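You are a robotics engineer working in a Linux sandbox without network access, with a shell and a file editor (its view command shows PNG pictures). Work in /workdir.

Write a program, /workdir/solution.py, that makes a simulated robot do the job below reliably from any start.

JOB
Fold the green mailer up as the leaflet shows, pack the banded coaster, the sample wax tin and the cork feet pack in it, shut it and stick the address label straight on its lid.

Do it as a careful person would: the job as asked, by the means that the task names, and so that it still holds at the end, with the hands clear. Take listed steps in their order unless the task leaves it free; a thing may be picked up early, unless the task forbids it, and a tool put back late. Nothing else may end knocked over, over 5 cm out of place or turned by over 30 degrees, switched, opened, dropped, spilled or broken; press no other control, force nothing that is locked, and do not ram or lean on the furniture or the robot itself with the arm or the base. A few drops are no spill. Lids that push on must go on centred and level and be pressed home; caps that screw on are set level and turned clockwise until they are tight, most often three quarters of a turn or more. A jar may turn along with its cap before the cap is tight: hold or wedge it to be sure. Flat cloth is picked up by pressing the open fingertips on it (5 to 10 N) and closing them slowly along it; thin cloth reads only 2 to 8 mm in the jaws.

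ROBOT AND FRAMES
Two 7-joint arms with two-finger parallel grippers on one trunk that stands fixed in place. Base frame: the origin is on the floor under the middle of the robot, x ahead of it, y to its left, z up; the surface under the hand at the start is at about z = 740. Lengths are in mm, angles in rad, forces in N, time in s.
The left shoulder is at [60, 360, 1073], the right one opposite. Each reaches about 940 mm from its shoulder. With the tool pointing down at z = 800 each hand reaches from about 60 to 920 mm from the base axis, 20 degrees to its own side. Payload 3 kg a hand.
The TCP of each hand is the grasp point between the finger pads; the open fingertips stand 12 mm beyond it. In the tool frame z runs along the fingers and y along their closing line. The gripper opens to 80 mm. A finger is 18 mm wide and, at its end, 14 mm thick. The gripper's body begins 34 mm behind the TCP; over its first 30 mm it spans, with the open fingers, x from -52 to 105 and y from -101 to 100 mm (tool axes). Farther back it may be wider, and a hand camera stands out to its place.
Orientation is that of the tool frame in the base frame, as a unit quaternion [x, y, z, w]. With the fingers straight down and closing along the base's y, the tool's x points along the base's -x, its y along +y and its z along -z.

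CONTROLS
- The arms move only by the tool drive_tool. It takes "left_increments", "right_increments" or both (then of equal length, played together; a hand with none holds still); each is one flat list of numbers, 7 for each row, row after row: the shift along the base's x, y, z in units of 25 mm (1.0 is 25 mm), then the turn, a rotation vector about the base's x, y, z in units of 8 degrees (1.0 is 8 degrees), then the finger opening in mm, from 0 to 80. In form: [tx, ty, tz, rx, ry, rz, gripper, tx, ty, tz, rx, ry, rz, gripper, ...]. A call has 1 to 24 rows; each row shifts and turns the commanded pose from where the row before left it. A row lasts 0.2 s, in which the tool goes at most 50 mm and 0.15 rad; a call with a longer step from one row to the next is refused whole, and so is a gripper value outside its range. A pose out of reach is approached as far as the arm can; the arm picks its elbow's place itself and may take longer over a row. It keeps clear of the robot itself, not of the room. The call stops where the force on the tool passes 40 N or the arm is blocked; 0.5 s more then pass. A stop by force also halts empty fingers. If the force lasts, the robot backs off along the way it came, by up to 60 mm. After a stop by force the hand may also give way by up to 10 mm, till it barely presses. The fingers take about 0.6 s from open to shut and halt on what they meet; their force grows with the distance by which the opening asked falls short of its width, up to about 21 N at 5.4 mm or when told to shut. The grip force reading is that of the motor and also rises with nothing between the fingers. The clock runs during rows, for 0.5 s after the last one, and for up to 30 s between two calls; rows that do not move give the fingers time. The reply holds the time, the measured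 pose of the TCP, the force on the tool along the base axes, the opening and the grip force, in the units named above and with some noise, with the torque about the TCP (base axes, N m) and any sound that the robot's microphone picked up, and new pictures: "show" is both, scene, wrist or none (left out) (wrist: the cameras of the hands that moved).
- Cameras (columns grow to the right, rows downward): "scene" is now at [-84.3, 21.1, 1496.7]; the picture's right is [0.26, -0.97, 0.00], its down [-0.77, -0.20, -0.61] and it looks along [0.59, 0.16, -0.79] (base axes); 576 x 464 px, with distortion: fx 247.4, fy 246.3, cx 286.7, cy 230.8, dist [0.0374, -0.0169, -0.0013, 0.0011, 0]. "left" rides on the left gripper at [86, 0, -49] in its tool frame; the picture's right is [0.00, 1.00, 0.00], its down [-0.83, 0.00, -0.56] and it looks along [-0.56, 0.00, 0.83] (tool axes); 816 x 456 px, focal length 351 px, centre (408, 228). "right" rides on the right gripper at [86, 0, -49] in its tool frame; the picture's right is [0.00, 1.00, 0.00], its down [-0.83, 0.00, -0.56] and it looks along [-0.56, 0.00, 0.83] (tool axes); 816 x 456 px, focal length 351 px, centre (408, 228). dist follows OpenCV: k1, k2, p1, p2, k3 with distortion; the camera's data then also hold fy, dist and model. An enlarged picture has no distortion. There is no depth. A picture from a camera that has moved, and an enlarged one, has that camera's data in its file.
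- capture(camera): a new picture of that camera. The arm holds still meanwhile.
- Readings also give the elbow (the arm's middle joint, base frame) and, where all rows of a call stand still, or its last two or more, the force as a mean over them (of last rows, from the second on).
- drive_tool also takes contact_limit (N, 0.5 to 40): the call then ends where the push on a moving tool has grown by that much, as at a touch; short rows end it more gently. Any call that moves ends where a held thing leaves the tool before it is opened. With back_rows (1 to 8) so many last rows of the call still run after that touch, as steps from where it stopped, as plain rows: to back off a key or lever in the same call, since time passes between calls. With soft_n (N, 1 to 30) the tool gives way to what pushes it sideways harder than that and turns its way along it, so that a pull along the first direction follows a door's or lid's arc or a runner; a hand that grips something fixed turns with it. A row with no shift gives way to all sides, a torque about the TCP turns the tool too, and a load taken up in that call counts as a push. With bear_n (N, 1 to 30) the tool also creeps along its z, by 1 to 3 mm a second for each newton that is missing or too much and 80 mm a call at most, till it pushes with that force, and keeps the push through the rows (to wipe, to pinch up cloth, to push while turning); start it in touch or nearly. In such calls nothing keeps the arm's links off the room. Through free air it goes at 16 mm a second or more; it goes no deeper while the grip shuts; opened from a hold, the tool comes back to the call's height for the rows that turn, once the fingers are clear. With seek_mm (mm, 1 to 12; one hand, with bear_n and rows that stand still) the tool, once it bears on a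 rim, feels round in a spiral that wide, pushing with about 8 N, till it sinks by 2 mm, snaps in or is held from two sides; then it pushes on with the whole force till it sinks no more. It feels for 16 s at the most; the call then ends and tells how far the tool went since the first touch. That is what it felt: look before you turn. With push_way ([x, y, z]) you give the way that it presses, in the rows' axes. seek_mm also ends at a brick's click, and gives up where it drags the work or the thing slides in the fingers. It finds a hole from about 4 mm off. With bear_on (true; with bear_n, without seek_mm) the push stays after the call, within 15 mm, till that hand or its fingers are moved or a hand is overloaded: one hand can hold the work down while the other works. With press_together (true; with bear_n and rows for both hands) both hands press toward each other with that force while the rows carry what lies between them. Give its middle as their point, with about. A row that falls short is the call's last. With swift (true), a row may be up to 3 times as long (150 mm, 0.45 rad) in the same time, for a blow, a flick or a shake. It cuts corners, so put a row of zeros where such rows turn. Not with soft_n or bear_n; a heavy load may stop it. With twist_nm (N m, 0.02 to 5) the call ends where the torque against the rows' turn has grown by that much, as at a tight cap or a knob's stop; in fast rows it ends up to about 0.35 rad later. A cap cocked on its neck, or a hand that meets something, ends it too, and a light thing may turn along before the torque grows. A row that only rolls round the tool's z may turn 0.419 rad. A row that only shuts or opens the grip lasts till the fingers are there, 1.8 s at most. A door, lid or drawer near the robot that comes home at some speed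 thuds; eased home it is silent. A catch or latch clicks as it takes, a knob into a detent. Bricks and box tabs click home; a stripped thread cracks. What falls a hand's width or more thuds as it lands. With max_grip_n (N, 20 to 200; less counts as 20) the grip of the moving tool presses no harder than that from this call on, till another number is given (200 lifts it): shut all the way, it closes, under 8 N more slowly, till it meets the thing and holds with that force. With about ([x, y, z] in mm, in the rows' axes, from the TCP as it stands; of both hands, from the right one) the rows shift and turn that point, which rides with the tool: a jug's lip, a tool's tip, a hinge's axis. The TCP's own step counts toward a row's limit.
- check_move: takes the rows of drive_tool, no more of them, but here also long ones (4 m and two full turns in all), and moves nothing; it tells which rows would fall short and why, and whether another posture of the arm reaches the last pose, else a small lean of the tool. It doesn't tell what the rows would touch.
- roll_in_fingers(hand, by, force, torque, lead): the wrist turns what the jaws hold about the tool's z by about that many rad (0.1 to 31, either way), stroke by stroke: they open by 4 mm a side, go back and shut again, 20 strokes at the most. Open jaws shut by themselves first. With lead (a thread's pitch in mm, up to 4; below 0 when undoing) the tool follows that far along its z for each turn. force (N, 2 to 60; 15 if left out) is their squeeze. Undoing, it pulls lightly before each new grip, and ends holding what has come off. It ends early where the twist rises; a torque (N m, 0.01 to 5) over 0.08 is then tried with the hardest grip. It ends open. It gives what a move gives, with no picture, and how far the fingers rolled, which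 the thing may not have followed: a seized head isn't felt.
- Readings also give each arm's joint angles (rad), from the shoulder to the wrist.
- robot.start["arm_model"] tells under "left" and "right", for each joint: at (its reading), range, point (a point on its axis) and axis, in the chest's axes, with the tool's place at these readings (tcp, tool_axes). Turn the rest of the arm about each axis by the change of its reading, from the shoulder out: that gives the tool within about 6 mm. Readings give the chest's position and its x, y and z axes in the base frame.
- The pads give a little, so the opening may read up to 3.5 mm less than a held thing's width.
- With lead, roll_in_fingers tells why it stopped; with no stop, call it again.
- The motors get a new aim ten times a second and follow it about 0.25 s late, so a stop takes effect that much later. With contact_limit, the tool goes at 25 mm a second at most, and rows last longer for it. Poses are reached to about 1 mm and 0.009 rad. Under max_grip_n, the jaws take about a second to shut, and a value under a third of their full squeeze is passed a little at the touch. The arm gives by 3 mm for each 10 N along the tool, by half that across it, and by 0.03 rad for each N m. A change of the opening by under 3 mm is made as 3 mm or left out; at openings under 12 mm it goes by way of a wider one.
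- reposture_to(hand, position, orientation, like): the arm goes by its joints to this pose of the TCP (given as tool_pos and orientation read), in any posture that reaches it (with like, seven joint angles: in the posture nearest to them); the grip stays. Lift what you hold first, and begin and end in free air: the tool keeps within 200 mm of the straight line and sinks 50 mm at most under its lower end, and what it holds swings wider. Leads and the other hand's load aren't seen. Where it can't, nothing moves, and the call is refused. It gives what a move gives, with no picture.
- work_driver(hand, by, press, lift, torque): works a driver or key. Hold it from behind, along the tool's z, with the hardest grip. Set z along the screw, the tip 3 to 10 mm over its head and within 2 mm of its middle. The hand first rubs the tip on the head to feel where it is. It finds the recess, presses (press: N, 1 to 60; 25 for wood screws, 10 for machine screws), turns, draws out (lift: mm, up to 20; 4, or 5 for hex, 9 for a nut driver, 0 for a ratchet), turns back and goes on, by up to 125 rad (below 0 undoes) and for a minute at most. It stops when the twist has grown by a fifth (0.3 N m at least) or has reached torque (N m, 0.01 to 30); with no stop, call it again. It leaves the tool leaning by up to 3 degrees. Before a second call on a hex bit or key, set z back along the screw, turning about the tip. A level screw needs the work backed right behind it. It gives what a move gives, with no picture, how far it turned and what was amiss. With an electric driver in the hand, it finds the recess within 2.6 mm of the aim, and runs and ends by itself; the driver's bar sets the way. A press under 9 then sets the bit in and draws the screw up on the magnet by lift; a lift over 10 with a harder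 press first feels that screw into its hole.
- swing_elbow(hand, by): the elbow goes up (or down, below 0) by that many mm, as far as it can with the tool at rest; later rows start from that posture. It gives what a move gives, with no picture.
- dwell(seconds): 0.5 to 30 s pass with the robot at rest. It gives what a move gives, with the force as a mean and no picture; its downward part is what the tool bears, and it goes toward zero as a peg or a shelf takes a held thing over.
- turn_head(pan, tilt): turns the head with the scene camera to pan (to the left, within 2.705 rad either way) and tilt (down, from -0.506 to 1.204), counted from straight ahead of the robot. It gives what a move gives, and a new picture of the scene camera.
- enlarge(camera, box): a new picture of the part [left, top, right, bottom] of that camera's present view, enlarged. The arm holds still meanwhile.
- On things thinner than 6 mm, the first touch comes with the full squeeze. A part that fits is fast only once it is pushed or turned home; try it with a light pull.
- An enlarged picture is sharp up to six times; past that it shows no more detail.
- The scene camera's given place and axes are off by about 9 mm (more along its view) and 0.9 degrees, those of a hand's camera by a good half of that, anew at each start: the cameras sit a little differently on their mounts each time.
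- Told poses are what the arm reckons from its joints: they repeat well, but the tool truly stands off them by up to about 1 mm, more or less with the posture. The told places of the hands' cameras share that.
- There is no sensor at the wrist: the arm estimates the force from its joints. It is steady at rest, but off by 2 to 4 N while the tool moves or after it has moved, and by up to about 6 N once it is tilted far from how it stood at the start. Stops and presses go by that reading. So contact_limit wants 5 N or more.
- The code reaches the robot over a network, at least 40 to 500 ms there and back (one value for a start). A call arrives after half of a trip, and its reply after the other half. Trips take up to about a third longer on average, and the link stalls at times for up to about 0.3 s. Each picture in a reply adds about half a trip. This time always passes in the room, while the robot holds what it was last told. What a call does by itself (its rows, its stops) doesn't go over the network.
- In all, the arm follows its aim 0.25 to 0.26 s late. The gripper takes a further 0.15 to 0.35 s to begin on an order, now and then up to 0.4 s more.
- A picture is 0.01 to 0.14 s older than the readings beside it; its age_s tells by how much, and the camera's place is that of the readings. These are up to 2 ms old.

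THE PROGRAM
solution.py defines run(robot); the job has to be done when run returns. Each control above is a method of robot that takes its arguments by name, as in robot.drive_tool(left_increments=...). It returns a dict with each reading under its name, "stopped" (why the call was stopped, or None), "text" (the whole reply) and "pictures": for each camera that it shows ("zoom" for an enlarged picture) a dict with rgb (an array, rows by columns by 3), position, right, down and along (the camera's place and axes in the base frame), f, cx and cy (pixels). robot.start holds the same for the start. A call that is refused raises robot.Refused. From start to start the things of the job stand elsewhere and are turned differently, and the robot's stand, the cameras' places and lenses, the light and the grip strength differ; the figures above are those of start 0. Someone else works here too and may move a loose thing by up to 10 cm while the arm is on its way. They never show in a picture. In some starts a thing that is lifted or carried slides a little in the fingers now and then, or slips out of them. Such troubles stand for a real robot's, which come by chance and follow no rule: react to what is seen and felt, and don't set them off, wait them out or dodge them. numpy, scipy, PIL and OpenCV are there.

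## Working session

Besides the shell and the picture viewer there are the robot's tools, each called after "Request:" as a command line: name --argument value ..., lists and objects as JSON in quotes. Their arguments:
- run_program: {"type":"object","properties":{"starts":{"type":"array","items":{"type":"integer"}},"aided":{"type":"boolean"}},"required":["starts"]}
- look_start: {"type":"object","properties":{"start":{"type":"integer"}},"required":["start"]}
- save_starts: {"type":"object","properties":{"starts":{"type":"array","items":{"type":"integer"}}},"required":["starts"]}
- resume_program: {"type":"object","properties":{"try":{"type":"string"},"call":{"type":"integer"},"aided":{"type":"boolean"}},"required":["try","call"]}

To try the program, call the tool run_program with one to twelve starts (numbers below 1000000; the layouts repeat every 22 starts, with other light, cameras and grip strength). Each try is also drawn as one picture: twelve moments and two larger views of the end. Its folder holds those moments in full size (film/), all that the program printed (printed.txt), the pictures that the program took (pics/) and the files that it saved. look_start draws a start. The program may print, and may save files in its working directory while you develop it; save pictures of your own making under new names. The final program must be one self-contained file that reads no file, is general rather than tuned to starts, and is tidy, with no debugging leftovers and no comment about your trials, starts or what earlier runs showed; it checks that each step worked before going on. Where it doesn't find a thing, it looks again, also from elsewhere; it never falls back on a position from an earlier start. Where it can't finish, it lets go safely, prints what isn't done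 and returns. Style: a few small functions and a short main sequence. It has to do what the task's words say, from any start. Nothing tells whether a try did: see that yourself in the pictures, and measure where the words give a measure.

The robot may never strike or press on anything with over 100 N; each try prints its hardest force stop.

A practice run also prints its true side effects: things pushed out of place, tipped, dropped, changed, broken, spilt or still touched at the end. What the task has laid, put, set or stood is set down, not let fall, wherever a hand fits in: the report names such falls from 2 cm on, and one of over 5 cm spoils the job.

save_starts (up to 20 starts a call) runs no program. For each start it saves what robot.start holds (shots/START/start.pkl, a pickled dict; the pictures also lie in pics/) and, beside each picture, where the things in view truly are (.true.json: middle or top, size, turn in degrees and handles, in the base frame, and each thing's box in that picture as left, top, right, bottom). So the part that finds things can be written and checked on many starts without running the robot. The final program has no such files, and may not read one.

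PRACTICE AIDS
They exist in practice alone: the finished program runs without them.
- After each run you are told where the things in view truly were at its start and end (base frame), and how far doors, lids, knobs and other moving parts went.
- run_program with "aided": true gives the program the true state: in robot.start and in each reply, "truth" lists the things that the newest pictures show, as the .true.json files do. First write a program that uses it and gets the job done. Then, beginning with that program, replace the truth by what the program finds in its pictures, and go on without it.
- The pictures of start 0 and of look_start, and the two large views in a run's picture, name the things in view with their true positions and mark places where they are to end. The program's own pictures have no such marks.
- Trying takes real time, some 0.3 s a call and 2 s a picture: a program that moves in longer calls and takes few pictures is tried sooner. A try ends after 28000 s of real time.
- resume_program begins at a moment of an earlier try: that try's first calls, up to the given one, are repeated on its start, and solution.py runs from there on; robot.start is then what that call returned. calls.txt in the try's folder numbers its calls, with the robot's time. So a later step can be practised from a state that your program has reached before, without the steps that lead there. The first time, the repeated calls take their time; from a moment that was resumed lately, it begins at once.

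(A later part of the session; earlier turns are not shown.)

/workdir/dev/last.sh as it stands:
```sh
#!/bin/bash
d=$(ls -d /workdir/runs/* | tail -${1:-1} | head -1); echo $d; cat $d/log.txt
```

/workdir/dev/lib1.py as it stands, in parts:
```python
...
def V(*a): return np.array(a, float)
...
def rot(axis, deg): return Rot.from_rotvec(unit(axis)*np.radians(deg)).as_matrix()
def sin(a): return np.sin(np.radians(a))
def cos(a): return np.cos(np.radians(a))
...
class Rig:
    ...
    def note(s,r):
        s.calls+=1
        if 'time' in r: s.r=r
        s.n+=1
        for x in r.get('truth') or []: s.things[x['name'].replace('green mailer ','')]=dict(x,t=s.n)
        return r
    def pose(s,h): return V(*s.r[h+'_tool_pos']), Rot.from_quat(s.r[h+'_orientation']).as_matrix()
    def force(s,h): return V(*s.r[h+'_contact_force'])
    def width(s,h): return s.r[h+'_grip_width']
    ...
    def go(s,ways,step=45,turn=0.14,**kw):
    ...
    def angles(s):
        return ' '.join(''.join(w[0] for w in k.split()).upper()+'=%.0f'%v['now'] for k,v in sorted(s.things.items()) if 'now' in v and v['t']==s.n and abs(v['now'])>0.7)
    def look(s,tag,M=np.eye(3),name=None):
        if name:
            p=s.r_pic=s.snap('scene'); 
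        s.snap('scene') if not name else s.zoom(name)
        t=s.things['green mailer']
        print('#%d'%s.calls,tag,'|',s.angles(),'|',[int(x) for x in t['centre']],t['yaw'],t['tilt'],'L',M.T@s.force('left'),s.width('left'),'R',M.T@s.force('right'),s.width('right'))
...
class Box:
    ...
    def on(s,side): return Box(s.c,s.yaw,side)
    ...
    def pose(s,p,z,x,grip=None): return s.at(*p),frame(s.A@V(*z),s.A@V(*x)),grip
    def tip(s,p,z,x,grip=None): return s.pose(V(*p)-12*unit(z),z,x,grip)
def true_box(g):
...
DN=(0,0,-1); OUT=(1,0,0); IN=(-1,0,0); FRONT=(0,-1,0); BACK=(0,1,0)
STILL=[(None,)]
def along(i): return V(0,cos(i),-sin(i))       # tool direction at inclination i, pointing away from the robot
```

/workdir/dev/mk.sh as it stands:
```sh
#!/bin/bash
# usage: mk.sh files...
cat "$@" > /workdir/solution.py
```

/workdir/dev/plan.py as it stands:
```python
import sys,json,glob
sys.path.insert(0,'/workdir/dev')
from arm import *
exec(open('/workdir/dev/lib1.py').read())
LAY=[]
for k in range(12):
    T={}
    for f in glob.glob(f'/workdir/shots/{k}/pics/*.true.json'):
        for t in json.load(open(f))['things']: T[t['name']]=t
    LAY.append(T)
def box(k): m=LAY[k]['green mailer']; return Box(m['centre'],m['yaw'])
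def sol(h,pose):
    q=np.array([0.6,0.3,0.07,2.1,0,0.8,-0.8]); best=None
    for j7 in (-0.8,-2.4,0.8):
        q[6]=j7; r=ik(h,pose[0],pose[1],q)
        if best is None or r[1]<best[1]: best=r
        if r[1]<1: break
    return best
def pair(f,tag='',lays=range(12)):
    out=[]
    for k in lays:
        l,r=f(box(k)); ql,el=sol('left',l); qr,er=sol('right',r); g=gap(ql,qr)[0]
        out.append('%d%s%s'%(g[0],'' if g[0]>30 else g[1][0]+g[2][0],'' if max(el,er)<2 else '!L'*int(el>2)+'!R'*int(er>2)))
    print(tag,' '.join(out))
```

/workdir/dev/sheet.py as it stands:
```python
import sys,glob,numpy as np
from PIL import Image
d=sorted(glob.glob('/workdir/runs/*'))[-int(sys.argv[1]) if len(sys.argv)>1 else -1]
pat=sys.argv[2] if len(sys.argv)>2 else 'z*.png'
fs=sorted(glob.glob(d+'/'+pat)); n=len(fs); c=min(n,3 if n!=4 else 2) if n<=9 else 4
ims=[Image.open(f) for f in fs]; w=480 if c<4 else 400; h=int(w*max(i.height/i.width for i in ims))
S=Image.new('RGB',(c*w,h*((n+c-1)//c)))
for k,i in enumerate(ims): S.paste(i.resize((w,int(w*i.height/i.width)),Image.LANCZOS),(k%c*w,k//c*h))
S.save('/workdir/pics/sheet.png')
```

Request:
run_program --starts '[1]' --aided true

```text
start 1: the program ran to its end; ended at 37 s after 29 calls; force stops 0; side effects: none; picture: runs/028_start1/film.png
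truly, at the start (base frame, mm): green mailer middle [410.0, 85.0, 741.0], turned -99.0 degrees; banded coaster middle [322.0, 318.0, 791.0], turned -90.0 degrees; green mailer inside top [414.0, 84.0, 743.0], turned -99.0 degrees; sample wax tin middle [341.0, 425.0, 748.0], turned -175.0 degrees; cork feet pack middle [503.0, 432.0, 748.0], turned 126.0 degrees; address label middle [426.0, -325.0, 815.0], turned -77.0 degrees; green mailer left inner wall middle [443.0, 292.0, 741.0], turned to 0.0 degrees (shut 90.0, open 0.0); green mailer left wall top middle [437.0, 257.0, 741.0], turned to 0.0 degrees (shut 90.0, open 0.0); coaster stand middle [322.0, 318.0, 748.0], turned -80.0 degrees; green mailer tuck flap middle [693.0, 40.0, 741.0], turned to -0.0 degrees (shut 90.0, open 0.0); green mailer right lid wing middle [584.0, -61.0, 741.0], turned to 0.0 degrees (shut 90.0, open 0.0); green mailer left outer wall middle [432.0, 220.0, 741.0], turned to 0.0 degrees (shut 90.0, open 0.0); green mailer lid middle [601.0, 55.0, 741.0], turned to -0.0 degrees (shut 90.0, open 0.0); green mailer left front ear middle [335.0, 227.0, 741.0], turned to -0.0 degrees (shut 90.0, open 0.0); green mailer left back ear middle [525.0, 197.0, 741.0], turned to 0.0 degrees (shut 90.0, open 0.0); mailer leaflet middle [650.0, -335.0, 873.0], turned -94.0 degrees
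truly, at the end (base frame, mm): green mailer middle [412.0, 84.0, 742.0], turned -99.0 degrees; banded coaster middle [322.0, 318.0, 791.0], turned -90.0 degrees; green mailer inside top [416.0, 83.0, 744.0], turned -99.0 degrees; sample wax tin middle [341.0, 425.0, 748.0], turned -175.0 degrees; cork feet pack middle [503.0, 432.0, 748.0], turned 126.0 degrees; address label middle [426.0, -325.0, 815.0], turned -77.0 degrees; green mailer front wall middle [316.0, 99.0, 743.0], turned to -0.3 degrees (shut 90.0, open 0.0); green mailer right front ear middle [298.0, -29.0, 743.0], turned to -0.0 degrees (shut 90.0, open 0.0); green mailer right outer wall middle [391.0, -51.0, 742.0], turned to 0.0 degrees (shut 90.0, open 0.0); green mailer back wall middle [509.0, 69.0, 742.0], turned to 0.6 degrees (shut 90.0, open 0.0); green mailer right back ear middle [488.0, -58.0, 742.0], turned to 0.1 degrees (shut 90.0, open 0.0); green mailer right inner wall middle [380.0, -124.0, 742.0], turned to 0.0 degrees (shut 90.0, open 0.0); green mailer left front ear middle [337.0, 226.0, 743.0], turned to -0.0 degrees (shut 90.0, open 0.0); green mailer left outer wall middle [433.0, 219.0, 742.0], turned to 0.1 degrees (shut 90.0, open 0.0); green mailer left back ear middle [527.0, 197.0, 742.0], turned to 0.1 degrees (shut 90.0, open 0.0); green mailer left wall top middle [439.0, 256.0, 742.0], turned to -0.0 degrees (shut 90.0, open 0.0)
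truly, parts that move: green mailer left inner wall turns from 90 (shut) to 0 (open) degrees: 0 at the start, 0 to 0 on the way, 0 at the end; green mailer left wall top turns from 90 (shut) to 0 (open) degrees: 0 at the start, 0 to 0 on the way, -0 at the end; green mailer tuck flap turns from 90 (shut) to 0 (open) degrees: -0 at the start, -0 to -0 on the way, -0 at the end; green mailer right lid wing turns from 90 (shut) to 0 (open) degrees: 0 at the start, 0 to 0.1 on the way, 0.1 at the end; green mailer left outer wall turns from 90 (shut) to 0 (open) degrees: 0 at the start, 0 to 0.1 on the way, 0.1 at the end; green mailer lid turns from 90 (shut) to 0 (open) degrees: -0 at the start, -0 to 0.2 on the way, 0.2 at the end; green mailer left front ear turns from 90 (shut) to 0 (open) degrees: -0 at the start, -0 to -0 on the way, -0 at the end; green mailer left back ear turns from 90 (shut) to 0 (open) degrees: 0 at the start, 0 to 0.1 on the way, 0.1 at the end
```

```bash
cd /workdir; dev/last.sh; python dev/sheet.py
```

```text
/workdir/runs/028_start1
#8 hold |  | [411, 85, 742] -99.0 0 L [-0.9 -7.7 26.9] 79.7 R [0.5 0.2 3.7] 70.0
#12 push |  | [411, 85, 742] -99.0 0 L [-0.6 -6.9 26. ] 79.7 R [ 3.1 -7.8  6.2] 70.6
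      grasp 1.8 off [ 0.1 -2.8 -1.6]
#14 up |  | [412, 84, 742] -99.0 1 L [-1.3 -4.9 27.2] 79.8 R [ 0.2 -1.2 -0.2] 70.0
      grasp 0.1 off [ 0.1 -2.9 -1.6]
#16 rel |  | [412, 84, 742] -99.0 1 L [-0.9 -4.9 27. ] 79.8 R [ 0.2  1.5 -0.1] 70.0
      grasp 0.0 off [ 0.1  0.4 -0.6]
#18 under |  | [412, 84, 742] -99.0 1 L [-1.2 -5.6 28.1] 79.8 R [ 0.7 -1.   1.9] 70.0
      grasp 0.1 off [-0.7  0.6  0.1]
#20 33 |  | [412, 84, 742] -99.0 1 L [-1.1 -4.8 27.2] 79.8 R [ 0.4 -0.8 -1.2] 70.0
      grasp 0.1 off [-0.7  0.6 -0.2]
#23 in |  | [412, 84, 742] -99.0 1 L [-0.8 -5.2 28. ] 79.8 R [-0.5 -1.3  2. ] 70.0
      grasp 0.0 off [-1.   1.   0.4]
#26 grip |  | [412, 84, 742] -99.0 1 L [-0.7 -4.9 27.7] 79.8 R [ 0.2 -1.3  1.2] 0.0
      grasp 31.9 off [-0.6  1.   0.5]
SHORT left [ -2.6   0.8 -10.4] 1 [ 0.2 -0.1 -0.2  2.4 -0.   0.9 -1.7]
#29 H off |  | [412, 84, 742] -99.0 1 L [ 0.2 -0.9  0.7] 80.0 R [-0.5  0.3  1.1] 0.0
      grasp 31.5 off [-0.7  1.6  0.3]
```

```bash
cd /workdir; cat > dev/f3.py <<'E'
FH=V(0,-63.8,1.45); BH=V(0,63.8,1.45)
def wall_grip(b,u,incl,tilt=0,grip=0,dv=0,dz=0):
    hinge=BH-127.6*along(tilt)+V(u,dv,dz)
    return b.pose(hinge-52*along(incl),along(incl),OUT,grip)
def main(g):
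    b=true_box(g); S=1; H=-1; M=b.M; U=60
    g.go({H:[b.on(H).pose((300,0,270),DN,FRONT)]})
    def edge(phi,press,incl=87,dz=0.8,d=0,roll=0,yaw=0):
        z=along(incl); n=V(0,sin(incl),cos(incl)); E=BH-(194-press)*along(phi)+V(U-9,0,dz)
        Q=rot(z,yaw)@rot(n,roll)
        return b.pose(E+d*z+Q@(-12*z+35*n+V(9,0,0)),Q@z,Q@V(*OUT),70)
    g.go({S:[edge(0,-6,dz=150)]}); g.go({S:[edge(0,-6,dz=20)]})
    h=b.on(H); z=along(110)
    g.go({H:[h.tip((220,80,230),DN,OUT),h.tip((40,130,100),z,BACK),h.tip((40,108,20),z,BACK)]}); g.go({H:[h.tip((40,108,7.5),z,BACK)]},step=4)
    g.go({H:STILL*3},bear_n=27,bear_on=True,push_way=[0,0,-1])
    def st(tag,name=None): g.look(tag,M,name)
    g.go({S:[edge(0,-6)]},step=4)
    g.go({S:STILL*3},bear_n=6,push_way=[0,0,-1])
    p=1
    while p<12:
        g.go({S:[edge(0,p)]},step=1.5,bear_n=6,push_way=[0,0,-1])
        if g.width('right')>70.75: break
        p+=1.2
    st('push %.1f'%p)
    g.go({S:[edge(2,p+1,yaw=1),edge(6,p+2,yaw=2),edge(7,p+2,yaw=2,roll=15),edge(8,p+2,yaw=-3,roll=15)]},step=6); st('rolled')
    g.go({S:[edge(a,p+2+a/20,87-0.6*(a-8),roll=15,yaw=-3) for a in (14,20,27,34)]},step=11); st('up')
    if g.width('right')<70.15: return
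    g.cmd['right']=g.pose('right'); t=g.things['green mailer']['tilt']; b=true_box(g)
    b.c=b.c+M@V(0,-63.8*(1-cos(t)),0)
    g.go({S:[edge(38,6,64)]},step=6); st(38)
    g.go({S:[wall_grip(b,U,63,50,70)]},step=5); st('in')
    g.go({S:[(None,None,0)]}); st('grip')
    g.cmd['left']=g.pose('left')
    g.go({H:[h.tip((40,140,90),z,BACK),h.tip((280,100,260),DN,OUT)]}); st('H off','off')
E
dev/mk.sh dev/lib1.py dev/f3.py; cat > dev/last.sh <<'E'
#!/bin/bash
for d in $(ls -d /workdir/runs/* | tail -${1:-1}); do echo $d; cat $d/log.txt; done
E
```

```text
(no output)
```

Request:
run_program --starts '[1,0,5]' --aided true

```text
start 1: the program ran to its end; ended at 26 s after 18 calls; force stops 0; side effects: pk box back is still touched; picture: runs/029_start1/film.png
truly, at the start (base frame, mm): green mailer middle [410.0, 85.0, 741.0], turned -99.0 degrees; banded coaster middle [322.0, 318.0, 791.0], turned -90.0 degrees; green mailer inside top [414.0, 84.0, 743.0], turned -99.0 degrees; sample wax tin middle [341.0, 425.0, 748.0], turned -175.0 degrees; cork feet pack middle [503.0, 432.0, 748.0], turned 126.0 degrees; address label middle [426.0, -325.0, 815.0], turned -77.0 degrees; green mailer left inner wall middle [443.0, 292.0, 741.0], turned to 0.0 degrees (shut 90.0, open 0.0); green mailer left wall top middle [437.0, 257.0, 741.0], turned to 0.0 degrees (shut 90.0, open 0.0); coaster stand middle [322.0, 318.0, 748.0], turned -80.0 degrees; green mailer tuck flap middle [693.0, 40.0, 741.0], turned to -0.0 degrees (shut 90.0, open 0.0); green mailer right lid wing middle [584.0, -61.0, 741.0], turned to 0.0 degrees (shut 90.0, open 0.0); green mailer left outer wall middle [432.0, 220.0, 741.0], turned to 0.0 degrees (shut 90.0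, open 0.0); green mailer lid middle [601.0, 55.0, 741.0], turned to -0.0 degrees (shut 90.0, open 0.0); green mailer left front ear middle [335.0, 227.0, 741.0], turned to -0.0 degrees (shut 90.0, open 0.0); green mailer left back ear middle [525.0, 197.0, 741.0], turned to 0.0 degrees (shut 90.0, open 0.0); mailer leaflet middle [650.0, -335.0, 873.0], turned -94.0 degrees
truly, at the end (base frame, mm): green mailer middle [414.0, 83.0, 742.0], turned -98.0 degrees; banded coaster middle [322.0, 318.0, 791.0], turned -90.0 degrees; green mailer inside top [418.0, 82.0, 743.0], turned -98.0 degrees; sample wax tin middle [341.0, 425.0, 748.0], turned -175.0 degrees; cork feet pack middle [503.0, 432.0, 748.0], turned 126.0 degrees; address label middle [426.0, -325.0, 815.0], turned -77.0 degrees; green mailer back wall middle [510.0, 69.0, 741.0], turned to -0.0 degrees (shut 90.0, open 0.0); green mailer left back ear middle [528.0, 196.0, 742.0], turned to 0.1 degrees (shut 90.0, open 0.0); green mailer lid middle [605.0, 55.0, 742.0], turned to 0.1 degrees (shut 90.0, open 0.0); green mailer left lid wing middle [623.0, 170.0, 742.0], turned to 0.3 degrees (shut 90.0, open 0.0); green mailer front wall middle [317.0, 97.0, 742.0], turned to 1.0 degrees (shut 90.0, open 0.0); green mailer right front ear middle [299.0, -30.0, 742.0], turned to -0.0 degrees (shut 90.0, open 0.0); green mailer left outer wall middle [434.0, 219.0, 742.0], turned to 0.3 degrees (shut 90.0, open 0.0); green mailer right outer wall middle [393.0, -52.0, 742.0], turned to -0.0 degrees (shut 90.0, open 0.0); green mailer right back ear middle [490.0, -58.0, 742.0], turned to 0.1 degrees (shut 90.0, open 0.0); green mailer left wall top middle [439.0, 255.0, 742.0], turned to -0.0 degrees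 (shut 90.0, open 0.0)
truly, parts that move: green mailer left inner wall turns from 90 (shut) to 0 (open) degrees: 0 at the start, 0 to 0 on the way, 0 at the end; green mailer left wall top turns from 90 (shut) to 0 (open) degrees: 0 at the start, 0 to 0 on the way, -0 at the end; green mailer tuck flap turns from 90 (shut) to 0 (open) degrees: -0 at the start, -0 to -0 on the way, -0 at the end; green mailer right lid wing turns from 90 (shut) to 0 (open) degrees: 0 at the start, 0 to 0.1 on the way, 0.1 at the end; green mailer left outer wall turns from 90 (shut) to 0 (open) degrees: 0 at the start, 0 to 0.3 on the way, 0.3 at the end; green mailer lid turns from 90 (shut) to 0 (open) degrees: -0 at the start, -0 to 0.1 on the way, 0.1 at the end; green mailer left front ear turns from 90 (shut) to 0 (open) degrees: -0 at the start, -0 to -0 on the way, -0 at the end; green mailer left back ear turns from 90 (shut) to 0 (open) degrees: 0 at the start, 0 to 0.1 on the way, 0.1 at the end

start 0: the program ran to its end; ended at 27 s after 15 calls; force stops 0; side effects: pk box back is still touched; picture: runs/029_start0/film.png
truly, at the start (base frame, mm): green mailer middle [469.0, 180.0, 741.0], turned -64.0 degrees; banded coaster middle [320.0, 432.0, 791.0], turned -90.0 degrees; green mailer inside top [473.0, 182.0, 743.0], turned -64.0 degrees; sample wax tin middle [639.0, 539.0, 748.0], turned -21.0 degrees; cork feet pack middle [426.0, 489.0, 748.0], turned -139.0 degrees; address label middle [408.0, -210.0, 815.0], turned -100.0 degrees; green mailer right outer wall middle [530.0, 57.0, 741.0], turned to 0.0 degrees (shut 90.0, open 0.0); green mailer right front ear middle [440.0, 22.0, 741.0], turned to -0.0 degrees (shut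 90.0, open 0.0); green mailer right wall top middle [546.0, 24.0, 741.0], turned to 0.0 degrees (shut 90.0, open 0.0); green mailer left inner wall middle [376.0, 368.0, 741.0], turned to 0.0 degrees (shut 90.0, open 0.0); coaster stand middle [320.0, 432.0, 748.0], turned -54.0 degrees; green mailer right inner wall middle [562.0, -9.0, 741.0], turned to 0.0 degrees (shut 90.0, open 0.0); green mailer left wall top middle [392.0, 336.0, 741.0], turned to 0.0 degrees (shut 90.0, open 0.0); green mailer left back ear middle [498.0, 338.0, 741.0], turned to 0.0 degrees (shut 90.0, open 0.0); green mailer front wall middle [382.0, 137.0, 741.0], turned to 0.0 degrees (shut 90.0, open 0.0); green mailer left outer wall middle [408.0, 303.0, 741.0], turned to 0.0 degrees (shut 90.0, open 0.0)
truly, at the end (base frame, mm): green mailer middle [471.0, 179.0, 742.0], turned -63.0 degrees; banded coaster middle [320.0, 432.0, 791.0], turned -90.0 degrees; green mailer inside top [474.0, 181.0, 743.0], turned -63.0 degrees; sample wax tin middle [639.0, 539.0, 748.0], turned -21.0 degrees; cork feet pack middle [426.0, 489.0, 748.0], turned -139.0 degrees; address label middle [408.0, -210.0, 815.0], turned -100.0 degrees; green mailer back wall middle [558.0, 223.0, 741.0], turned to -0.0 degrees (shut 90.0, open 0.0); green mailer left back ear middle [499.0, 338.0, 742.0], turned to 0.1 degrees (shut 90.0, open 0.0); green mailer lid middle [644.0, 266.0, 741.0], turned to 0.1 degrees (shut 90.0, open 0.0); green mailer left lid wing middle [592.0, 371.0, 742.0], turned to 0.3 degrees (shut 90.0, open 0.0); green mailer front wall middle [384.0, 136.0, 742.0], turned to 0.3 degrees (shut 90.0, open 0.0); green mailer right front ear middle [442.0, 21.0, 742.0], turned to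 -0.0 degrees (shut 90.0, open 0.0); green mailer left outer wall middle [409.0, 302.0, 742.0], turned to 0.1 degrees (shut 90.0, open 0.0); green mailer right outer wall middle [532.0, 57.0, 742.0], turned to -0.0 degrees (shut 90.0, open 0.0); green mailer right back ear middle [614.0, 107.0, 742.0], turned to 0.1 degrees (shut 90.0, open 0.0); green mailer left wall top middle [393.0, 335.0, 742.0], turned to -0.0 degrees (shut 90.0, open 0.0)
truly, parts that move: green mailer right outer wall turns from 90 (shut) to 0 (open) degrees: 0 at the start, 0 to 0 on the way, -0 at the end; green mailer right front ear turns from 90 (shut) to 0 (open) degrees: -0 at the start, -0 to -0 on the way, -0 at the end; green mailer right wall top turns from 90 (shut) to 0 (open) degrees: 0 at the start, 0 to 0 on the way, 0 at the end; green mailer left inner wall turns from 90 (shut) to 0 (open) degrees: 0 at the start, 0 to 0 on the way, 0 at the end; green mailer right inner wall turns from 90 (shut) to 0 (open) degrees: 0 at the start, 0 to 0 on the way, 0 at the end; green mailer left wall top turns from 90 (shut) to 0 (open) degrees: 0 at the start, 0 to 0 on the way, -0 at the end; green mailer left back ear turns from 90 (shut) to 0 (open) degrees: 0 at the start, 0 to 0.1 on the way, 0.1 at the end; green mailer front wall turns from 90 (shut) to 0 (open) degrees: 0 at the start, 0 to 0.4 on the way, 0.3 at the end

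start 5: the program ran to its end; ended at 30 s after 18 calls; force stops 0; side effects: pk box back is still touched; picture: runs/029_start5/film.png
truly, at the start (base frame, mm): green mailer middle [527.0, -107.0, 741.0], turned -69.0 degrees; banded coaster middle [553.0, 321.0, 791.0], turned -90.0 degrees; green mailer inside top [531.0, -106.0, 743.0], turned -69.0 degrees; sample wax tin middle [553.0, 146.0, 748.0], turned 117.0 degrees; cork feet pack middle [635.0, 195.0, 748.0], turned -90.0 degrees; address label middle [499.0, -471.0, 815.0], turned -102.0 degrees; green mailer left inner wall middle [450.0, 88.0, 741.0], turned to 0.0 degrees (shut 90.0, open 0.0); green mailer left back ear middle [570.0, 48.0, 741.0], turned to 0.0 degrees (shut 90.0, open 0.0); coaster stand middle [553.0, 321.0, 748.0], turned -91.0 degrees; green mailer left wall top middle [464.0, 55.0, 741.0], turned to 0.0 degrees (shut 90.0, open 0.0); green mailer left lid wing middle [665.0, 73.0, 741.0], turned to 0.0 degrees (shut 90.0, open 0.0); green mailer left outer wall middle [477.0, 20.0, 741.0], turned to 0.0 degrees (shut 90.0, open 0.0); green mailer right outer wall middle [578.0, -235.0, 741.0], turned to 0.0 degrees (shut 90.0, open 0.0); green mailer right wall top middle [591.0, -269.0, 741.0], turned to 0.0 degrees (shut 90.0, open 0.0); green mailer right front ear middle [485.0, -262.0, 741.0], turned to -0.0 degrees (shut 90.0, open 0.0); green mailer right inner wall middle [604.0, -303.0, 741.0], turned to 0.0 degrees (shut 90.0, open 0.0)
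truly, at the end (base frame, mm): green mailer middle [531.0, -109.0, 742.0], turned -68.0 degrees; banded coaster middle [553.0, 321.0, 791.0], turned -90.0 degrees; green mailer inside top [535.0, -107.0, 743.0], turned -68.0 degrees; sample wax tin middle [553.0, 146.0, 748.0], turned 117.0 degrees; cork feet pack middle [635.0, 195.0, 748.0], turned -90.0 degrees; address label middle [499.0, -471.0, 815.0], turned -102.0 degrees; green mailer back wall middle [622.0, -72.0, 741.0], turned to -0.0 degrees (shut 90.0, open 0.0); green mailer left back ear middle [573.0, 47.0, 742.0], turned to 0.1 degrees (shut 90.0, open 0.0); green mailer lid middle [711.0, -37.0, 741.0], turned to 0.1 degrees (shut 90.0, open 0.0); green mailer left lid wing middle [668.0, 72.0, 742.0], turned to 0.3 degrees (shut 90.0, open 0.0); green mailer front wall middle [440.0, -145.0, 742.0], turned to 1.0 degrees (shut 90.0, open 0.0); green mailer right front ear middle [489.0, -264.0, 742.0], turned to -0.0 degrees (shut 90.0, open 0.0); green mailer left outer wall middle [480.0, 19.0, 742.0], turned to 0.4 degrees (shut 90.0, open 0.0); green mailer right outer wall middle [582.0, -236.0, 742.0], turned to -0.0 degrees (shut 90.0, open 0.0); green mailer right back ear middle [668.0, -193.0, 742.0], turned to 0.1 degrees (shut 90.0, open 0.0); green mailer left wall top middle [466.0, 53.0, 742.0], turned to -0.0 degrees (shut 90.0, open 0.0)
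truly, parts that move: green mailer left inner wall turns from 90 (shut) to 0 (open) degrees: 0 at the start, 0 to 0 on the way, 0 at the end; green mailer left back ear turns from 90 (shut) to 0 (open) degrees: 0 at the start, 0 to 0.1 on the way, 0.1 at the end; green mailer left wall top turns from 90 (shut) to 0 (open) degrees: 0 at the start, 0 to 0 on the way, -0 at the end; green mailer left lid wing turns from 90 (shut) to 0 (open) degrees: 0 at the start, 0 to 0.3 on the way, 0.3 at the end; green mailer left outer wall turns from 90 (shut) to 0 (open) degrees: 0 at the start, 0 to 0.4 on the way, 0.4 at the end; green mailer right outer wall turns from 90 (shut) to 0 (open) degrees: 0 at the start, 0 to 0 on the way, -0 at the end; green mailer right wall top turns from 90 (shut) to 0 (open) degrees: 0 at the start, 0 to 0 on the way, -0 at the end; green mailer right front ear turns from 90 (shut) to 0 (open) degrees: -0 at the start, -0 to -0 on the way, -0 at the end
```

```bash
cd /workdir; dev/last.sh 3
```

```text
/workdir/runs/029_start0
#11 push 1.0 |  | [469, 180, 742] -64.0 0 L [-4.8 -7.7 25.7] 79.9 R [-0.3 -5.   6.9] 71.4
#13 rolled |  | [471, 179, 742] -63.0 0 L [-5.2 -6.  26. ] 79.9 R [0.1 0.4 1.1] 69.9
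#15 up |  | [471, 179, 742] -63.0 0 L [-4.6 -6.  26.9] 79.9 R [-0.1 -0.4  0.9] 69.9
/workdir/runs/029_start1
#14 push 4.6 |  | [412, 84, 742] -99.0 0 L [ 0.  -6.7 25.6] 80.0 R [ 1.8 -9.7  6.4] 70.8
#16 rolled | FW=1 | [414, 83, 742] -98.0 0 L [-0.8 -4.1 27.1] 80.0 R [ 1.6 -1.1  1.3] 70.0
#18 up | FW=1 | [414, 83, 742] -98.0 0 L [-0.2 -3.6 26.2] 80.0 R [ 0.7 -1.2  1.4] 70.0
/workdir/runs/029_start5
#14 push 4.6 |  | [529, -108, 742] -69.0 0 L [-8.  -5.3 27.7] 79.8 R [ 2.3 -8.   6.9] 71.2
#16 rolled | FW=1 | [531, -109, 742] -68.0 0 L [-7.4 -3.5 27.7] 79.8 R [-1.8 -0.3 -0.1] 70.0
#18 up | FW=1 | [531, -109, 742] -68.0 0 L [-5.4 -2.9 26.1] 79.8 R [ 1.  -0.9  0.2] 70.0
```

```bash
cd /workdir; python - <<'E'
s=open('dev/f3.py').read()
i=s.index("    g.go({S:[edge(2,p+1")
s=s[:i]+'''    def pic(tag):
        n=g.pose('right')[1][:,1]@M[:,1]; c=int(408-np.sign(n)*135)
        r=g.note(g.robot.enlarge(camera='right',box=[c-90,320,c+90,420])); im=r['pictures']['zoom']['rgb'].copy()
        im=np.clip(255*(im/255.)**0.55,0,255).astype(np.uint8); cv2.putText(im,tag,(5,40),0,1.4,(255,255,0),3); g.k=getattr(g,'k',0)+1; Image.fromarray(im).save('z%02d.png'%g.k)
        T=g.things; P,R=g.pose('right'); nn=R[:,1]*np.sign(n)
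        print(tag,g.angles(),'tip',M.T@(P+12*R[:,2]-35*nn-b.c),M.T@g.force('right'),g.width('right'))
    pic('0')
    for a,pp,yaw,roll in ((0.5,.25,.2,0),(1,.5,.5,0),(2,1,1,0),(4,1.5,1.5,0),(6,2,2,0),(6.3,2,2,5),(6.6,2,2,10),(7,2,2,15)):
        g.go({S:[edge(a,p+pp,yaw=yaw,roll=roll)]},step=6); pic('%g %g'%(a,roll))
'''
open('dev/f5.py','w').write(s)
E
dev/mk.sh dev/lib1.py dev/f5.py
```

```text
(no output)
```

Request:
resume_program --try "029_start1" --call 0 --aided true

```text
refused: call: 1 to 18 in that try
```

```bash
cd /workdir; dev/last.sh 1; python dev/sheet.py
```

```text
/workdir/runs/029_start5
#14 push 4.6 |  | [529, -108, 742] -69.0 0 L [-8.  -5.3 27.7] 79.8 R [ 2.3 -8.   6.9] 71.2
#16 rolled | FW=1 | [531, -109, 742] -68.0 0 L [-7.4 -3.5 27.7] 79.8 R [-1.8 -0.3 -0.1] 70.0
#18 up | FW=1 | [531, -109, 742] -68.0 0 L [-5.4 -2.9 26.1] 79.8 R [ 1.  -0.9  0.2] 70.0Traceback (most recent call last):
  File "/workdir/dev/sheet.py", line 6, in <module>
    ims=[Image.open(f) for f in fs]; w=480 if c<4 else 400; h=int(w*max(i.height/i.width for i in ims))
                                                                    ~~~^^^^^^^^^^^^^^^^^^^^^^^^^^^^^^^
ValueError: max() iterable argument is empty
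```

Request:
run_program --starts '[1]' --aided true

```text
start 1: the program ran to its end; ended at 30 s after 30 calls; force stops 0; side effects: pk box back is still touched; picture: runs/030_start1/film.png
truly, at the start (base frame, mm): green mailer middle [410.0, 85.0, 741.0], turned -99.0 degrees; banded coaster middle [322.0, 318.0, 791.0], turned -90.0 degrees; green mailer inside top [414.0, 84.0, 743.0], turned -99.0 degrees; sample wax tin middle [341.0, 425.0, 748.0], turned -175.0 degrees; cork feet pack middle [503.0, 432.0, 748.0], turned 126.0 degrees; address label middle [426.0, -325.0, 815.0], turned -77.0 degrees; green mailer left inner wall middle [443.0, 292.0, 741.0], turned to 0.0 degrees (shut 90.0, open 0.0); green mailer left wall top middle [437.0, 257.0, 741.0], turned to 0.0 degrees (shut 90.0, open 0.0); coaster stand middle [322.0, 318.0, 748.0], turned -80.0 degrees; green mailer tuck flap middle [693.0, 40.0, 741.0], turned to -0.0 degrees (shut 90.0, open 0.0); green mailer right lid wing middle [584.0, -61.0, 741.0], turned to 0.0 degrees (shut 90.0, open 0.0); green mailer left outer wall middle [432.0, 220.0, 741.0], turned to 0.0 degrees (shut 90.0, open 0.0); green mailer lid middle [601.0, 55.0, 741.0], turned to -0.0 degrees (shut 90.0, open 0.0); green mailer left front ear middle [335.0, 227.0, 741.0], turned to -0.0 degrees (shut 90.0, open 0.0); green mailer left back ear middle [525.0, 197.0, 741.0], turned to 0.0 degrees (shut 90.0, open 0.0); mailer leaflet middle [650.0, -335.0, 873.0], turned -94.0 degrees
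truly, at the end (base frame, mm): green mailer middle [413.0, 83.0, 742.0], turned -99.0 degrees; banded coaster middle [322.0, 318.0, 791.0], turned -90.0 degrees; green mailer inside top [417.0, 83.0, 743.0], turned -99.0 degrees; sample wax tin middle [341.0, 425.0, 748.0], turned -175.0 degrees; cork feet pack middle [503.0, 432.0, 748.0], turned 126.0 degrees; address label middle [426.0, -325.0, 815.0], turned -77.0 degrees; green mailer back wall middle [509.0, 69.0, 741.0], turned to -0.0 degrees (shut 90.0, open 0.0); green mailer front wall middle [317.0, 98.0, 742.0], turned to 1.0 degrees (shut 90.0, open 0.0); green mailer right front ear middle [299.0, -30.0, 742.0], turned to -0.0 degrees (shut 90.0, open 0.0); green mailer left back ear middle [527.0, 196.0, 742.0], turned to 0.1 degrees (shut 90.0, open 0.0); green mailer lid middle [604.0, 55.0, 741.0], turned to 0.1 degrees (shut 90.0, open 0.0); green mailer left lid wing middle [622.0, 170.0, 742.0], turned to 0.3 degrees (shut 90.0, open 0.0); green mailer right outer wall middle [392.0, -52.0, 742.0], turned to -0.0 degrees (shut 90.0, open 0.0); green mailer left outer wall middle [433.0, 219.0, 742.0], turned to 0.2 degrees (shut 90.0, open 0.0); green mailer right back ear middle [489.0, -58.0, 742.0], turned to 0.1 degrees (shut 90.0, open 0.0); green mailer left wall top middle [438.0, 255.0, 742.0], turned to -0.0 degrees (shut 90.0, open 0.0)
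truly, parts that move: green mailer left inner wall turns from 90 (shut) to 0 (open) degrees: 0 at the start, 0 to 0 on the way, 0 at the end; green mailer left wall top turns from 90 (shut) to 0 (open) degrees: 0 at the start, 0 to 0 on the way, -0 at the end; green mailer tuck flap turns from 90 (shut) to 0 (open) degrees: -0 at the start, -0 to -0 on the way, -0 at the end; green mailer right lid wing turns from 90 (shut) to 0 (open) degrees: 0 at the start, 0 to 0.1 on the way, 0.1 at the end; green mailer left outer wall turns from 90 (shut) to 0 (open) degrees: 0 at the start, 0 to 0.4 on the way, 0.2 at the end; green mailer lid turns from 90 (shut) to 0 (open) degrees: -0 at the start, -0 to 0.1 on the way, 0.1 at the end; green mailer left front ear turns from 90 (shut) to 0 (open) degrees: -0 at the start, -0 to -0 on the way, -0 at the end; green mailer left back ear turns from 90 (shut) to 0 (open) degrees: 0 at the start, 0 to 0.1 on the way, 0.1 at the end
```

```bash
cd /workdir; dev/last.sh 1; python dev/sheet.py
```

```text
/workdir/runs/030_start1
#13 push 3.4 |  | [411, 85, 742] -99.0 0 L [-1.2 -6.5 26.7] 79.7 R [ 1.3 -7.1  5.2] 70.8
0  tip [  60.1 -129.     1. ] [ 1.3 -7.1  5.2] 70.8
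0.5 0  tip [  60.4 -128.5    1.3] [ 1.1 -4.7  2.3] 70.4
1 0  tip [  60.6 -128.2    2.7] [ 2.4 -4.8  0.9] 70.5
2 0 BW=1 tip [  61.1 -127.4    6. ] [-0.1 -3.8  0. ] 70.5
4 0 BW=3 tip [  60.3 -127.1   12.9] [-1.  -3.7  0.8] 70.4
6 0 BW=4 FW=2 tip [  60.7 -126.2   19.2] [-0.4 -5.4  1.6] 70.6
6.3 5 FW=1 tip [  59.9 -123.3   19.3] [ 0.6 -1.4  2. ] 70.0
6.6 10 FW=1 tip [  59.9 -123.6   20.1] [ 1.2  0.4 -0.1] 70.0
7 15 FW=1 tip [  60.3 -124.2   21.1] [0.7 1.8 1.4] 70.0
```

View /workdir/pics/sheet.png

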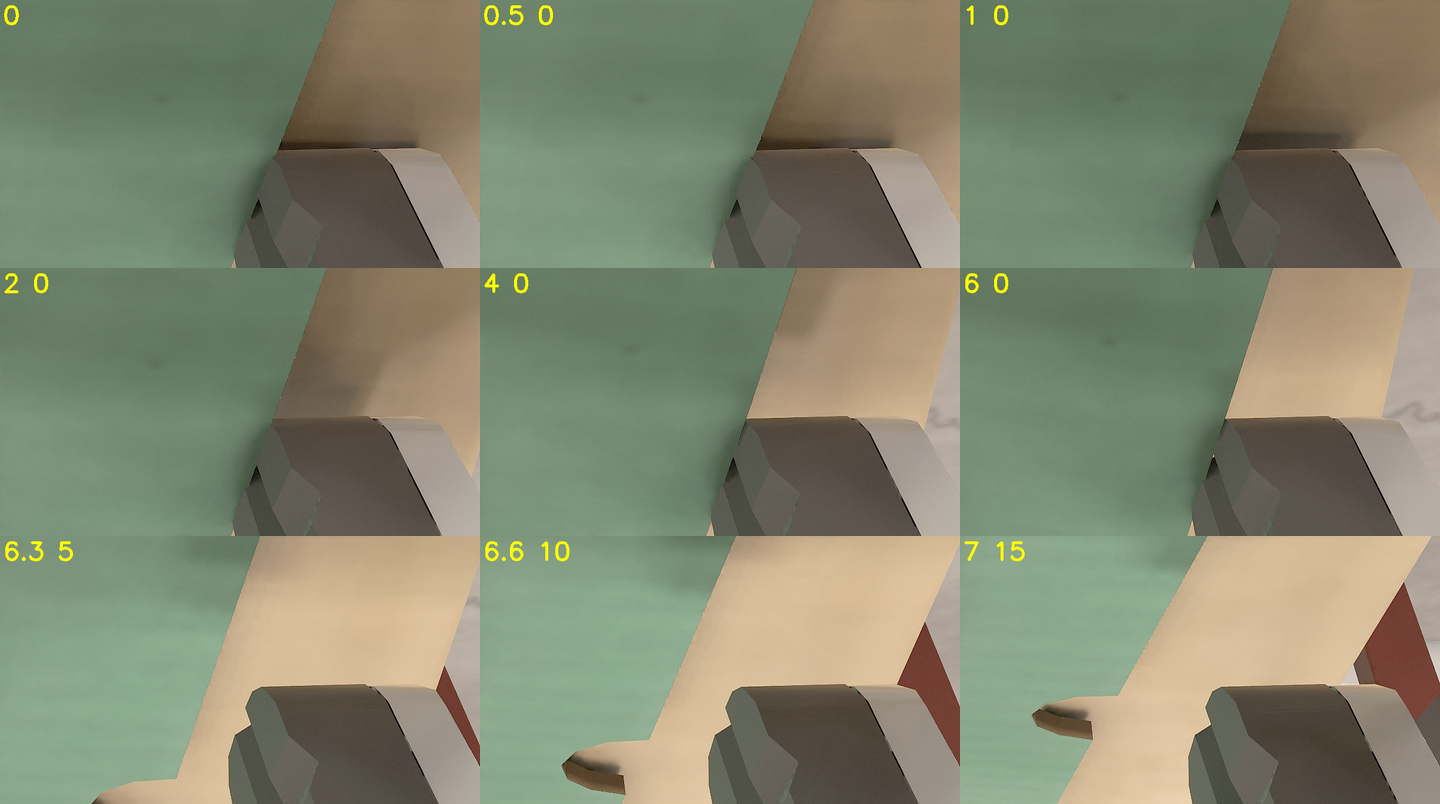

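```bash
cd /workdir; cat > /tmp/p.py <<'E'
exec(open('/workdir/dev/plan.py').read())
BH=V(0,63.8,1.45)
def wall_grip(b,u,incl,tilt=0,grip=0,dv=0,dz=0):
    hinge=BH-127.6*along(tilt)+V(u,dv,dz)
    return b.pose(hinge-52*along(incl),along(incl),OUT,grip)
def edge(b,U,phi,incl):
    z=along(incl); n=V(0,sin(incl),cos(incl)); E=BH-190*along(phi)+V(U,0,0)
    return b.pose(E-12*z+35*n,z,OUT,70)
for lean,x in ((20,BACK),(35,FRONT),(45,FRONT)):
  for U,HU in ((30,0),(45,0),(45,-20),(60,-20)):
    pair(lambda b:(b.on(-1).tip((HU,112,3),along(90+lean),x),edge(b,U,26,87)),str((lean,U,HU)))
  for HU in (0,-20): pair(lambda b:(b.on(-1).tip((HU,112,3),along(90+lean),x),wall_grip(b,80,62,45)),'   grip %d'%HU)
E
python /tmp/p.py
```

```text
(20, 30, 0) 32 24bl -7bl 37 32 40 14bl 33 33 32 36 35
(20, 45, 0) 34 28bl 2bl 43 34 46 15bl 37 37 35 41 40
(20, 45, -20) 32 22bl -9bl 37 32 40 12bl 33 33 32 35 35
(20, 60, -20) 33 26bl 1bl 42 34 46 14bl 37 37 34 40 39
   grip 0 35 33 33 53 36 57 34 43 43 37 49 48
   grip -20 28wb 28wb 27wb 42 28wb 47 30wb 34 34 29wb 39 38
(35, 30, 0) 53 53 23bl 53 53 53 34 53 53 53 49!L 53
(35, 45, 0) 58 58 30bl 58 58 58 42 58 58 58 55!L 58
(35, 45, -20) 52 52 21bl 52 52 48!L 35 52 52 52 44!L 52
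(35, 60, -20) 56 56 28bl 56 56 54!L 43 56 56 56 52!L 56
   grip 0 93 91 68 101 94 103 49 96 97 94 102!L 100
   grip -20 89 82 59 93 89 92!L 40 90 91 89 90!L 93
(45, 30, 0) 70 30el 30bl 70 70 62!L -5el 70 70 70 56!L 63!L
(45, 45, 0) 74 42 37 74 74 69!L 5el 74 74 74 65!L 69!L
(45, 45, -20) 68 32 35!L 68 68 58!L -3el 68 61!L 68 52!L 57!L
(45, 60, -20) 72 44 42!L 72 72 67!L 8el 72 67!L 72 62!L 64!L
   grip 0 119 78 57 119 119 118!L 30el 119 119 119 114!L 116!L
   grip -20 110 68 60!L 110 110 106!L 20el 110 105!L 110 101!L 103!L
```

```bash
cd /workdir; python - <<'E'
s=open('/tmp/p.py').read()
s=s[:s.index('for lean')]+'''
for lean,x,v in ((0,FRONT,190),(0,FRONT,220),(10,FRONT,190),(20,FRONT,160)):
  for U,HU in ((45,0),(60,-20)):
    pair(lambda b:(b.on(-1).tip((HU,v,3),along(90+lean),x),edge(b,U,26,87)),str((lean,v,U,HU)))
  for HU in (0,-20): pair(lambda b:(b.on(-1).tip((HU,v,3),along(90+lean),x),wall_grip(b,60,62,45)),'   grip %d'%HU)
'''
exec(s)
E
```

```text
(0, 190, 45, 0) 24wb 17wb 0bl 45 25wb 43 6bl 35 28wb 27wb 32 33
(0, 190, 60, -20) 23wb 16wb 0bl 43 25wb 41 4bl 34 27wb 26wb 31 32
   grip 0 33 24wb 18bb 57 35 55 24bb 46 39 37 43 44
   grip -20 25wb 19wb 11bb 45 27wb 43 21bb 36 29wb 28wb 33 34
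(0, 220, 45, 0) 47 36 12bl 64 48 62 22bl 55 50 49 53 54
(0, 220, 60, -20) 46 35 12bl 62 47 60 20bl 54 49 48 52 53
   grip 0 58 49 35 77 59 75 45 68 62 60 65 66
   grip -20 51 44 27bb 68 53 66 41 60 55 53 57 58
(10, 190, 45, 0) 59 43 15bl 69 60 71 30bl 63 62 60 65 65
(10, 190, 60, -20) 59 42 15bl 68 59 70 28bl 62 61 59 62!L 64
   grip 0 62 63 48 75 63 77 48 68 66 63 70 70
   grip -20 58 59 41 68 58 70 40 62 60 58 60!L 63
(20, 160, 45, 0) 73 52 21bl 78 73 78 38 75 75 73 78 77
(20, 160, 60, -20) 73 50 20bl 77 73 75!L 37 74 74 73 73!L 77
   grip 0 74 76 55 81 74 85 45 76 76 74 80 79
   grip -20 70 72 45 75 70 76!L 36 71 71 70 70!L 73
```

```bash
cd /workdir; cat > dev/f3.py <<'E'
FH=V(0,-63.8,1.45); BH=V(0,63.8,1.45)
def wall_grip(b,u,incl,tilt=0,grip=0,dv=0,dz=0):
    hinge=BH-127.6*along(tilt)+V(u,dv,dz)
    return b.pose(hinge-52*along(incl),along(incl),OUT,grip)
def main(g):
    b=true_box(g); S=1; H=-1; M=b.M; U=45
    g.go({H:[b.on(H).pose((300,0,270),DN,FRONT)]})
    def edge(phi,press,incl=87,dz=0.8,d=0):
        z=along(incl); n=V(0,sin(incl),cos(incl)); E=BH-(194-press)*along(phi)+V(U,0,dz)
        return b.pose(E+(d-12)*z+35*n,z,OUT,70)
    g.go({S:[edge(0,-6,dz=150)]}); g.go({S:[edge(0,-6,dz=20)]})
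    h=b.on(H); z=along(110)
    g.go({H:[h.tip((220,160,200),DN,FRONT),h.tip((0,185,80),z,FRONT),h.tip((0,160,20),z,FRONT)]}); g.go({H:[h.tip((0,160,7.5),z,FRONT)]},step=4)
    g.go({H:STILL*3},bear_n=27,bear_on=True,push_way=[0,0,-1])
    def st(tag,name=None): g.look(tag,M,name)
    g.go({S:[edge(0,-6)]},step=4)
    g.go({S:STILL*3},bear_n=6,push_way=[0,0,-1])
    p=1
    while p<12:
        g.go({S:[edge(0,p)]},step=1.5,bear_n=6,push_way=[0,0,-1])
        if g.width('right')>70.75: break
        p+=1.2
    st('push %.1f'%p); p+=1
    for a in (1.5,4,8,12,16,21,26,31):
        g.go({S:[edge(a,p)]},step=6); st('%g %.1f'%(a,p))
        if g.width('right')<70.12: return
        p+=np.clip((71.1-g.width('right'))*2,0,1.5)
    g.cmd['right']=g.pose('right'); t=g.things['green mailer']['tilt']; b=true_box(g)
    b.c=b.c+M@V(0,-63.8*(1-cos(t)),0)
    g.go({S:[edge(20,-1),edge(18,-25)]},step=11); st('rel')
    g.go({S:[edge(12,-25,70),edge(4,-10,70,d=0),edge(9,0,70,d=15)]},step=15); st('under')
    g.go({S:[edge(20,1,68,d=15),edge(33,2,65,d=15)]},step=11); st(33)
    g.go({S:[wall_grip(b,U,63,48,70)]},step=5); st('in')
    g.go({S:[(None,None,0)]}); st('grip')
    g.cmd['left']=g.pose('left')
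    g.go({H:[h.tip((0,190,90),z,FRONT),h.tip((280,150,260),DN,FRONT)]}); st('H off','off')
E
dev/mk.sh dev/lib1.py dev/f3.py
```

```text
(no output)
```

Request:
run_program --starts '[1]' --aided true

```text
start 1: the program ran to its end; ended at 44 s after 44 calls; force stops 0; side effects: none; picture: runs/031_start1/film.png
truly, at the start (base frame, mm): green mailer middle [410.0, 85.0, 741.0], turned -99.0 degrees; banded coaster middle [322.0, 318.0, 791.0], turned -90.0 degrees; green mailer inside top [414.0, 84.0, 743.0], turned -99.0 degrees; sample wax tin middle [341.0, 425.0, 748.0], turned -175.0 degrees; cork feet pack middle [503.0, 432.0, 748.0], turned 126.0 degrees; address label middle [426.0, -325.0, 815.0], turned -77.0 degrees; green mailer left inner wall middle [443.0, 292.0, 741.0], turned to 0.0 degrees (shut 90.0, open 0.0); green mailer left wall top middle [437.0, 257.0, 741.0], turned to 0.0 degrees (shut 90.0, open 0.0); coaster stand middle [322.0, 318.0, 748.0], turned -80.0 degrees; green mailer tuck flap middle [693.0, 40.0, 741.0], turned to -0.0 degrees (shut 90.0, open 0.0); green mailer right lid wing middle [584.0, -61.0, 741.0], turned to 0.0 degrees (shut 90.0, open 0.0); green mailer left outer wall middle [432.0, 220.0, 741.0], turned to 0.0 degrees (shut 90.0, open 0.0); green mailer lid middle [601.0, 55.0, 741.0], turned to -0.0 degrees (shut 90.0, open 0.0); green mailer left front ear middle [335.0, 227.0, 741.0], turned to -0.0 degrees (shut 90.0, open 0.0); green mailer left back ear middle [525.0, 197.0, 741.0], turned to 0.0 degrees (shut 90.0, open 0.0); mailer leaflet middle [650.0, -335.0, 873.0], turned -94.0 degrees
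truly, at the end (base frame, mm): green mailer middle [414.0, 83.0, 742.0], turned -99.0 degrees; banded coaster middle [322.0, 318.0, 791.0], turned -90.0 degrees; green mailer inside top [418.0, 83.0, 743.0], turned -99.0 degrees; sample wax tin middle [341.0, 425.0, 748.0], turned -175.0 degrees; cork feet pack middle [503.0, 432.0, 748.0], turned 126.0 degrees; address label middle [426.0, -325.0, 815.0], turned -77.0 degrees; green mailer front wall middle [318.0, 98.0, 742.0], turned to 0.3 degrees (shut 90.0, open 0.0); green mailer right front ear middle [299.0, -29.0, 742.0], turned to -0.0 degrees (shut 90.0, open 0.0); green mailer right outer wall middle [393.0, -52.0, 742.0], turned to 0.0 degrees (shut 90.0, open 0.0); green mailer right wall top middle [388.0, -89.0, 742.0], turned to -0.0 degrees (shut 90.0, open 0.0); green mailer back wall middle [511.0, 68.0, 743.0], turned to 2.9 degrees (shut 90.0, open 0.0); green mailer right back ear middle [490.0, -59.0, 743.0], turned to 0.1 degrees (shut 90.0, open 0.0); green mailer right inner wall middle [382.0, -124.0, 742.0], turned to -0.0 degrees (shut 90.0, open 0.0); green mailer left front ear middle [339.0, 225.0, 742.0], turned to -0.0 degrees (shut 90.0, open 0.0); green mailer left outer wall middle [436.0, 219.0, 742.0], turned to 0.0 degrees (shut 90.0, open 0.0); green mailer left back ear middle [529.0, 196.0, 743.0], turned to 0.1 degrees (shut 90.0, open 0.0)
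truly, parts that move: green mailer left inner wall turns from 90 (shut) to 0 (open) degrees: 0 at the start, 0 to 0 on the way, 0 at the end; green mailer left wall top turns from 90 (shut) to 0 (open) degrees: 0 at the start, 0 to 0 on the way, -0 at the end; green mailer tuck flap turns from 90 (shut) to 0 (open) degrees: -0 at the start, -0 to -0 on the way, 0 at the end; green mailer right lid wing turns from 90 (shut) to 0 (open) degrees: 0 at the start, 0 to 0.3 on the way, 0.3 at the end; green mailer left outer wall turns from 90 (shut) to 0 (open) degrees: 0 at the start, 0 to 0 on the way, 0 at the end; green mailer lid turns from 90 (shut) to 0 (open) degrees: -0 at the start, -0 to 4.4 on the way, 0.1 at the end; green mailer left front ear turns from 90 (shut) to 0 (open) degrees: -0 at the start, -0 to -0 on the way, -0 at the end; green mailer left back ear turns from 90 (shut) to 0 (open) degrees: 0 at the start, 0 to 0.1 on the way, 0.1 at the end
```

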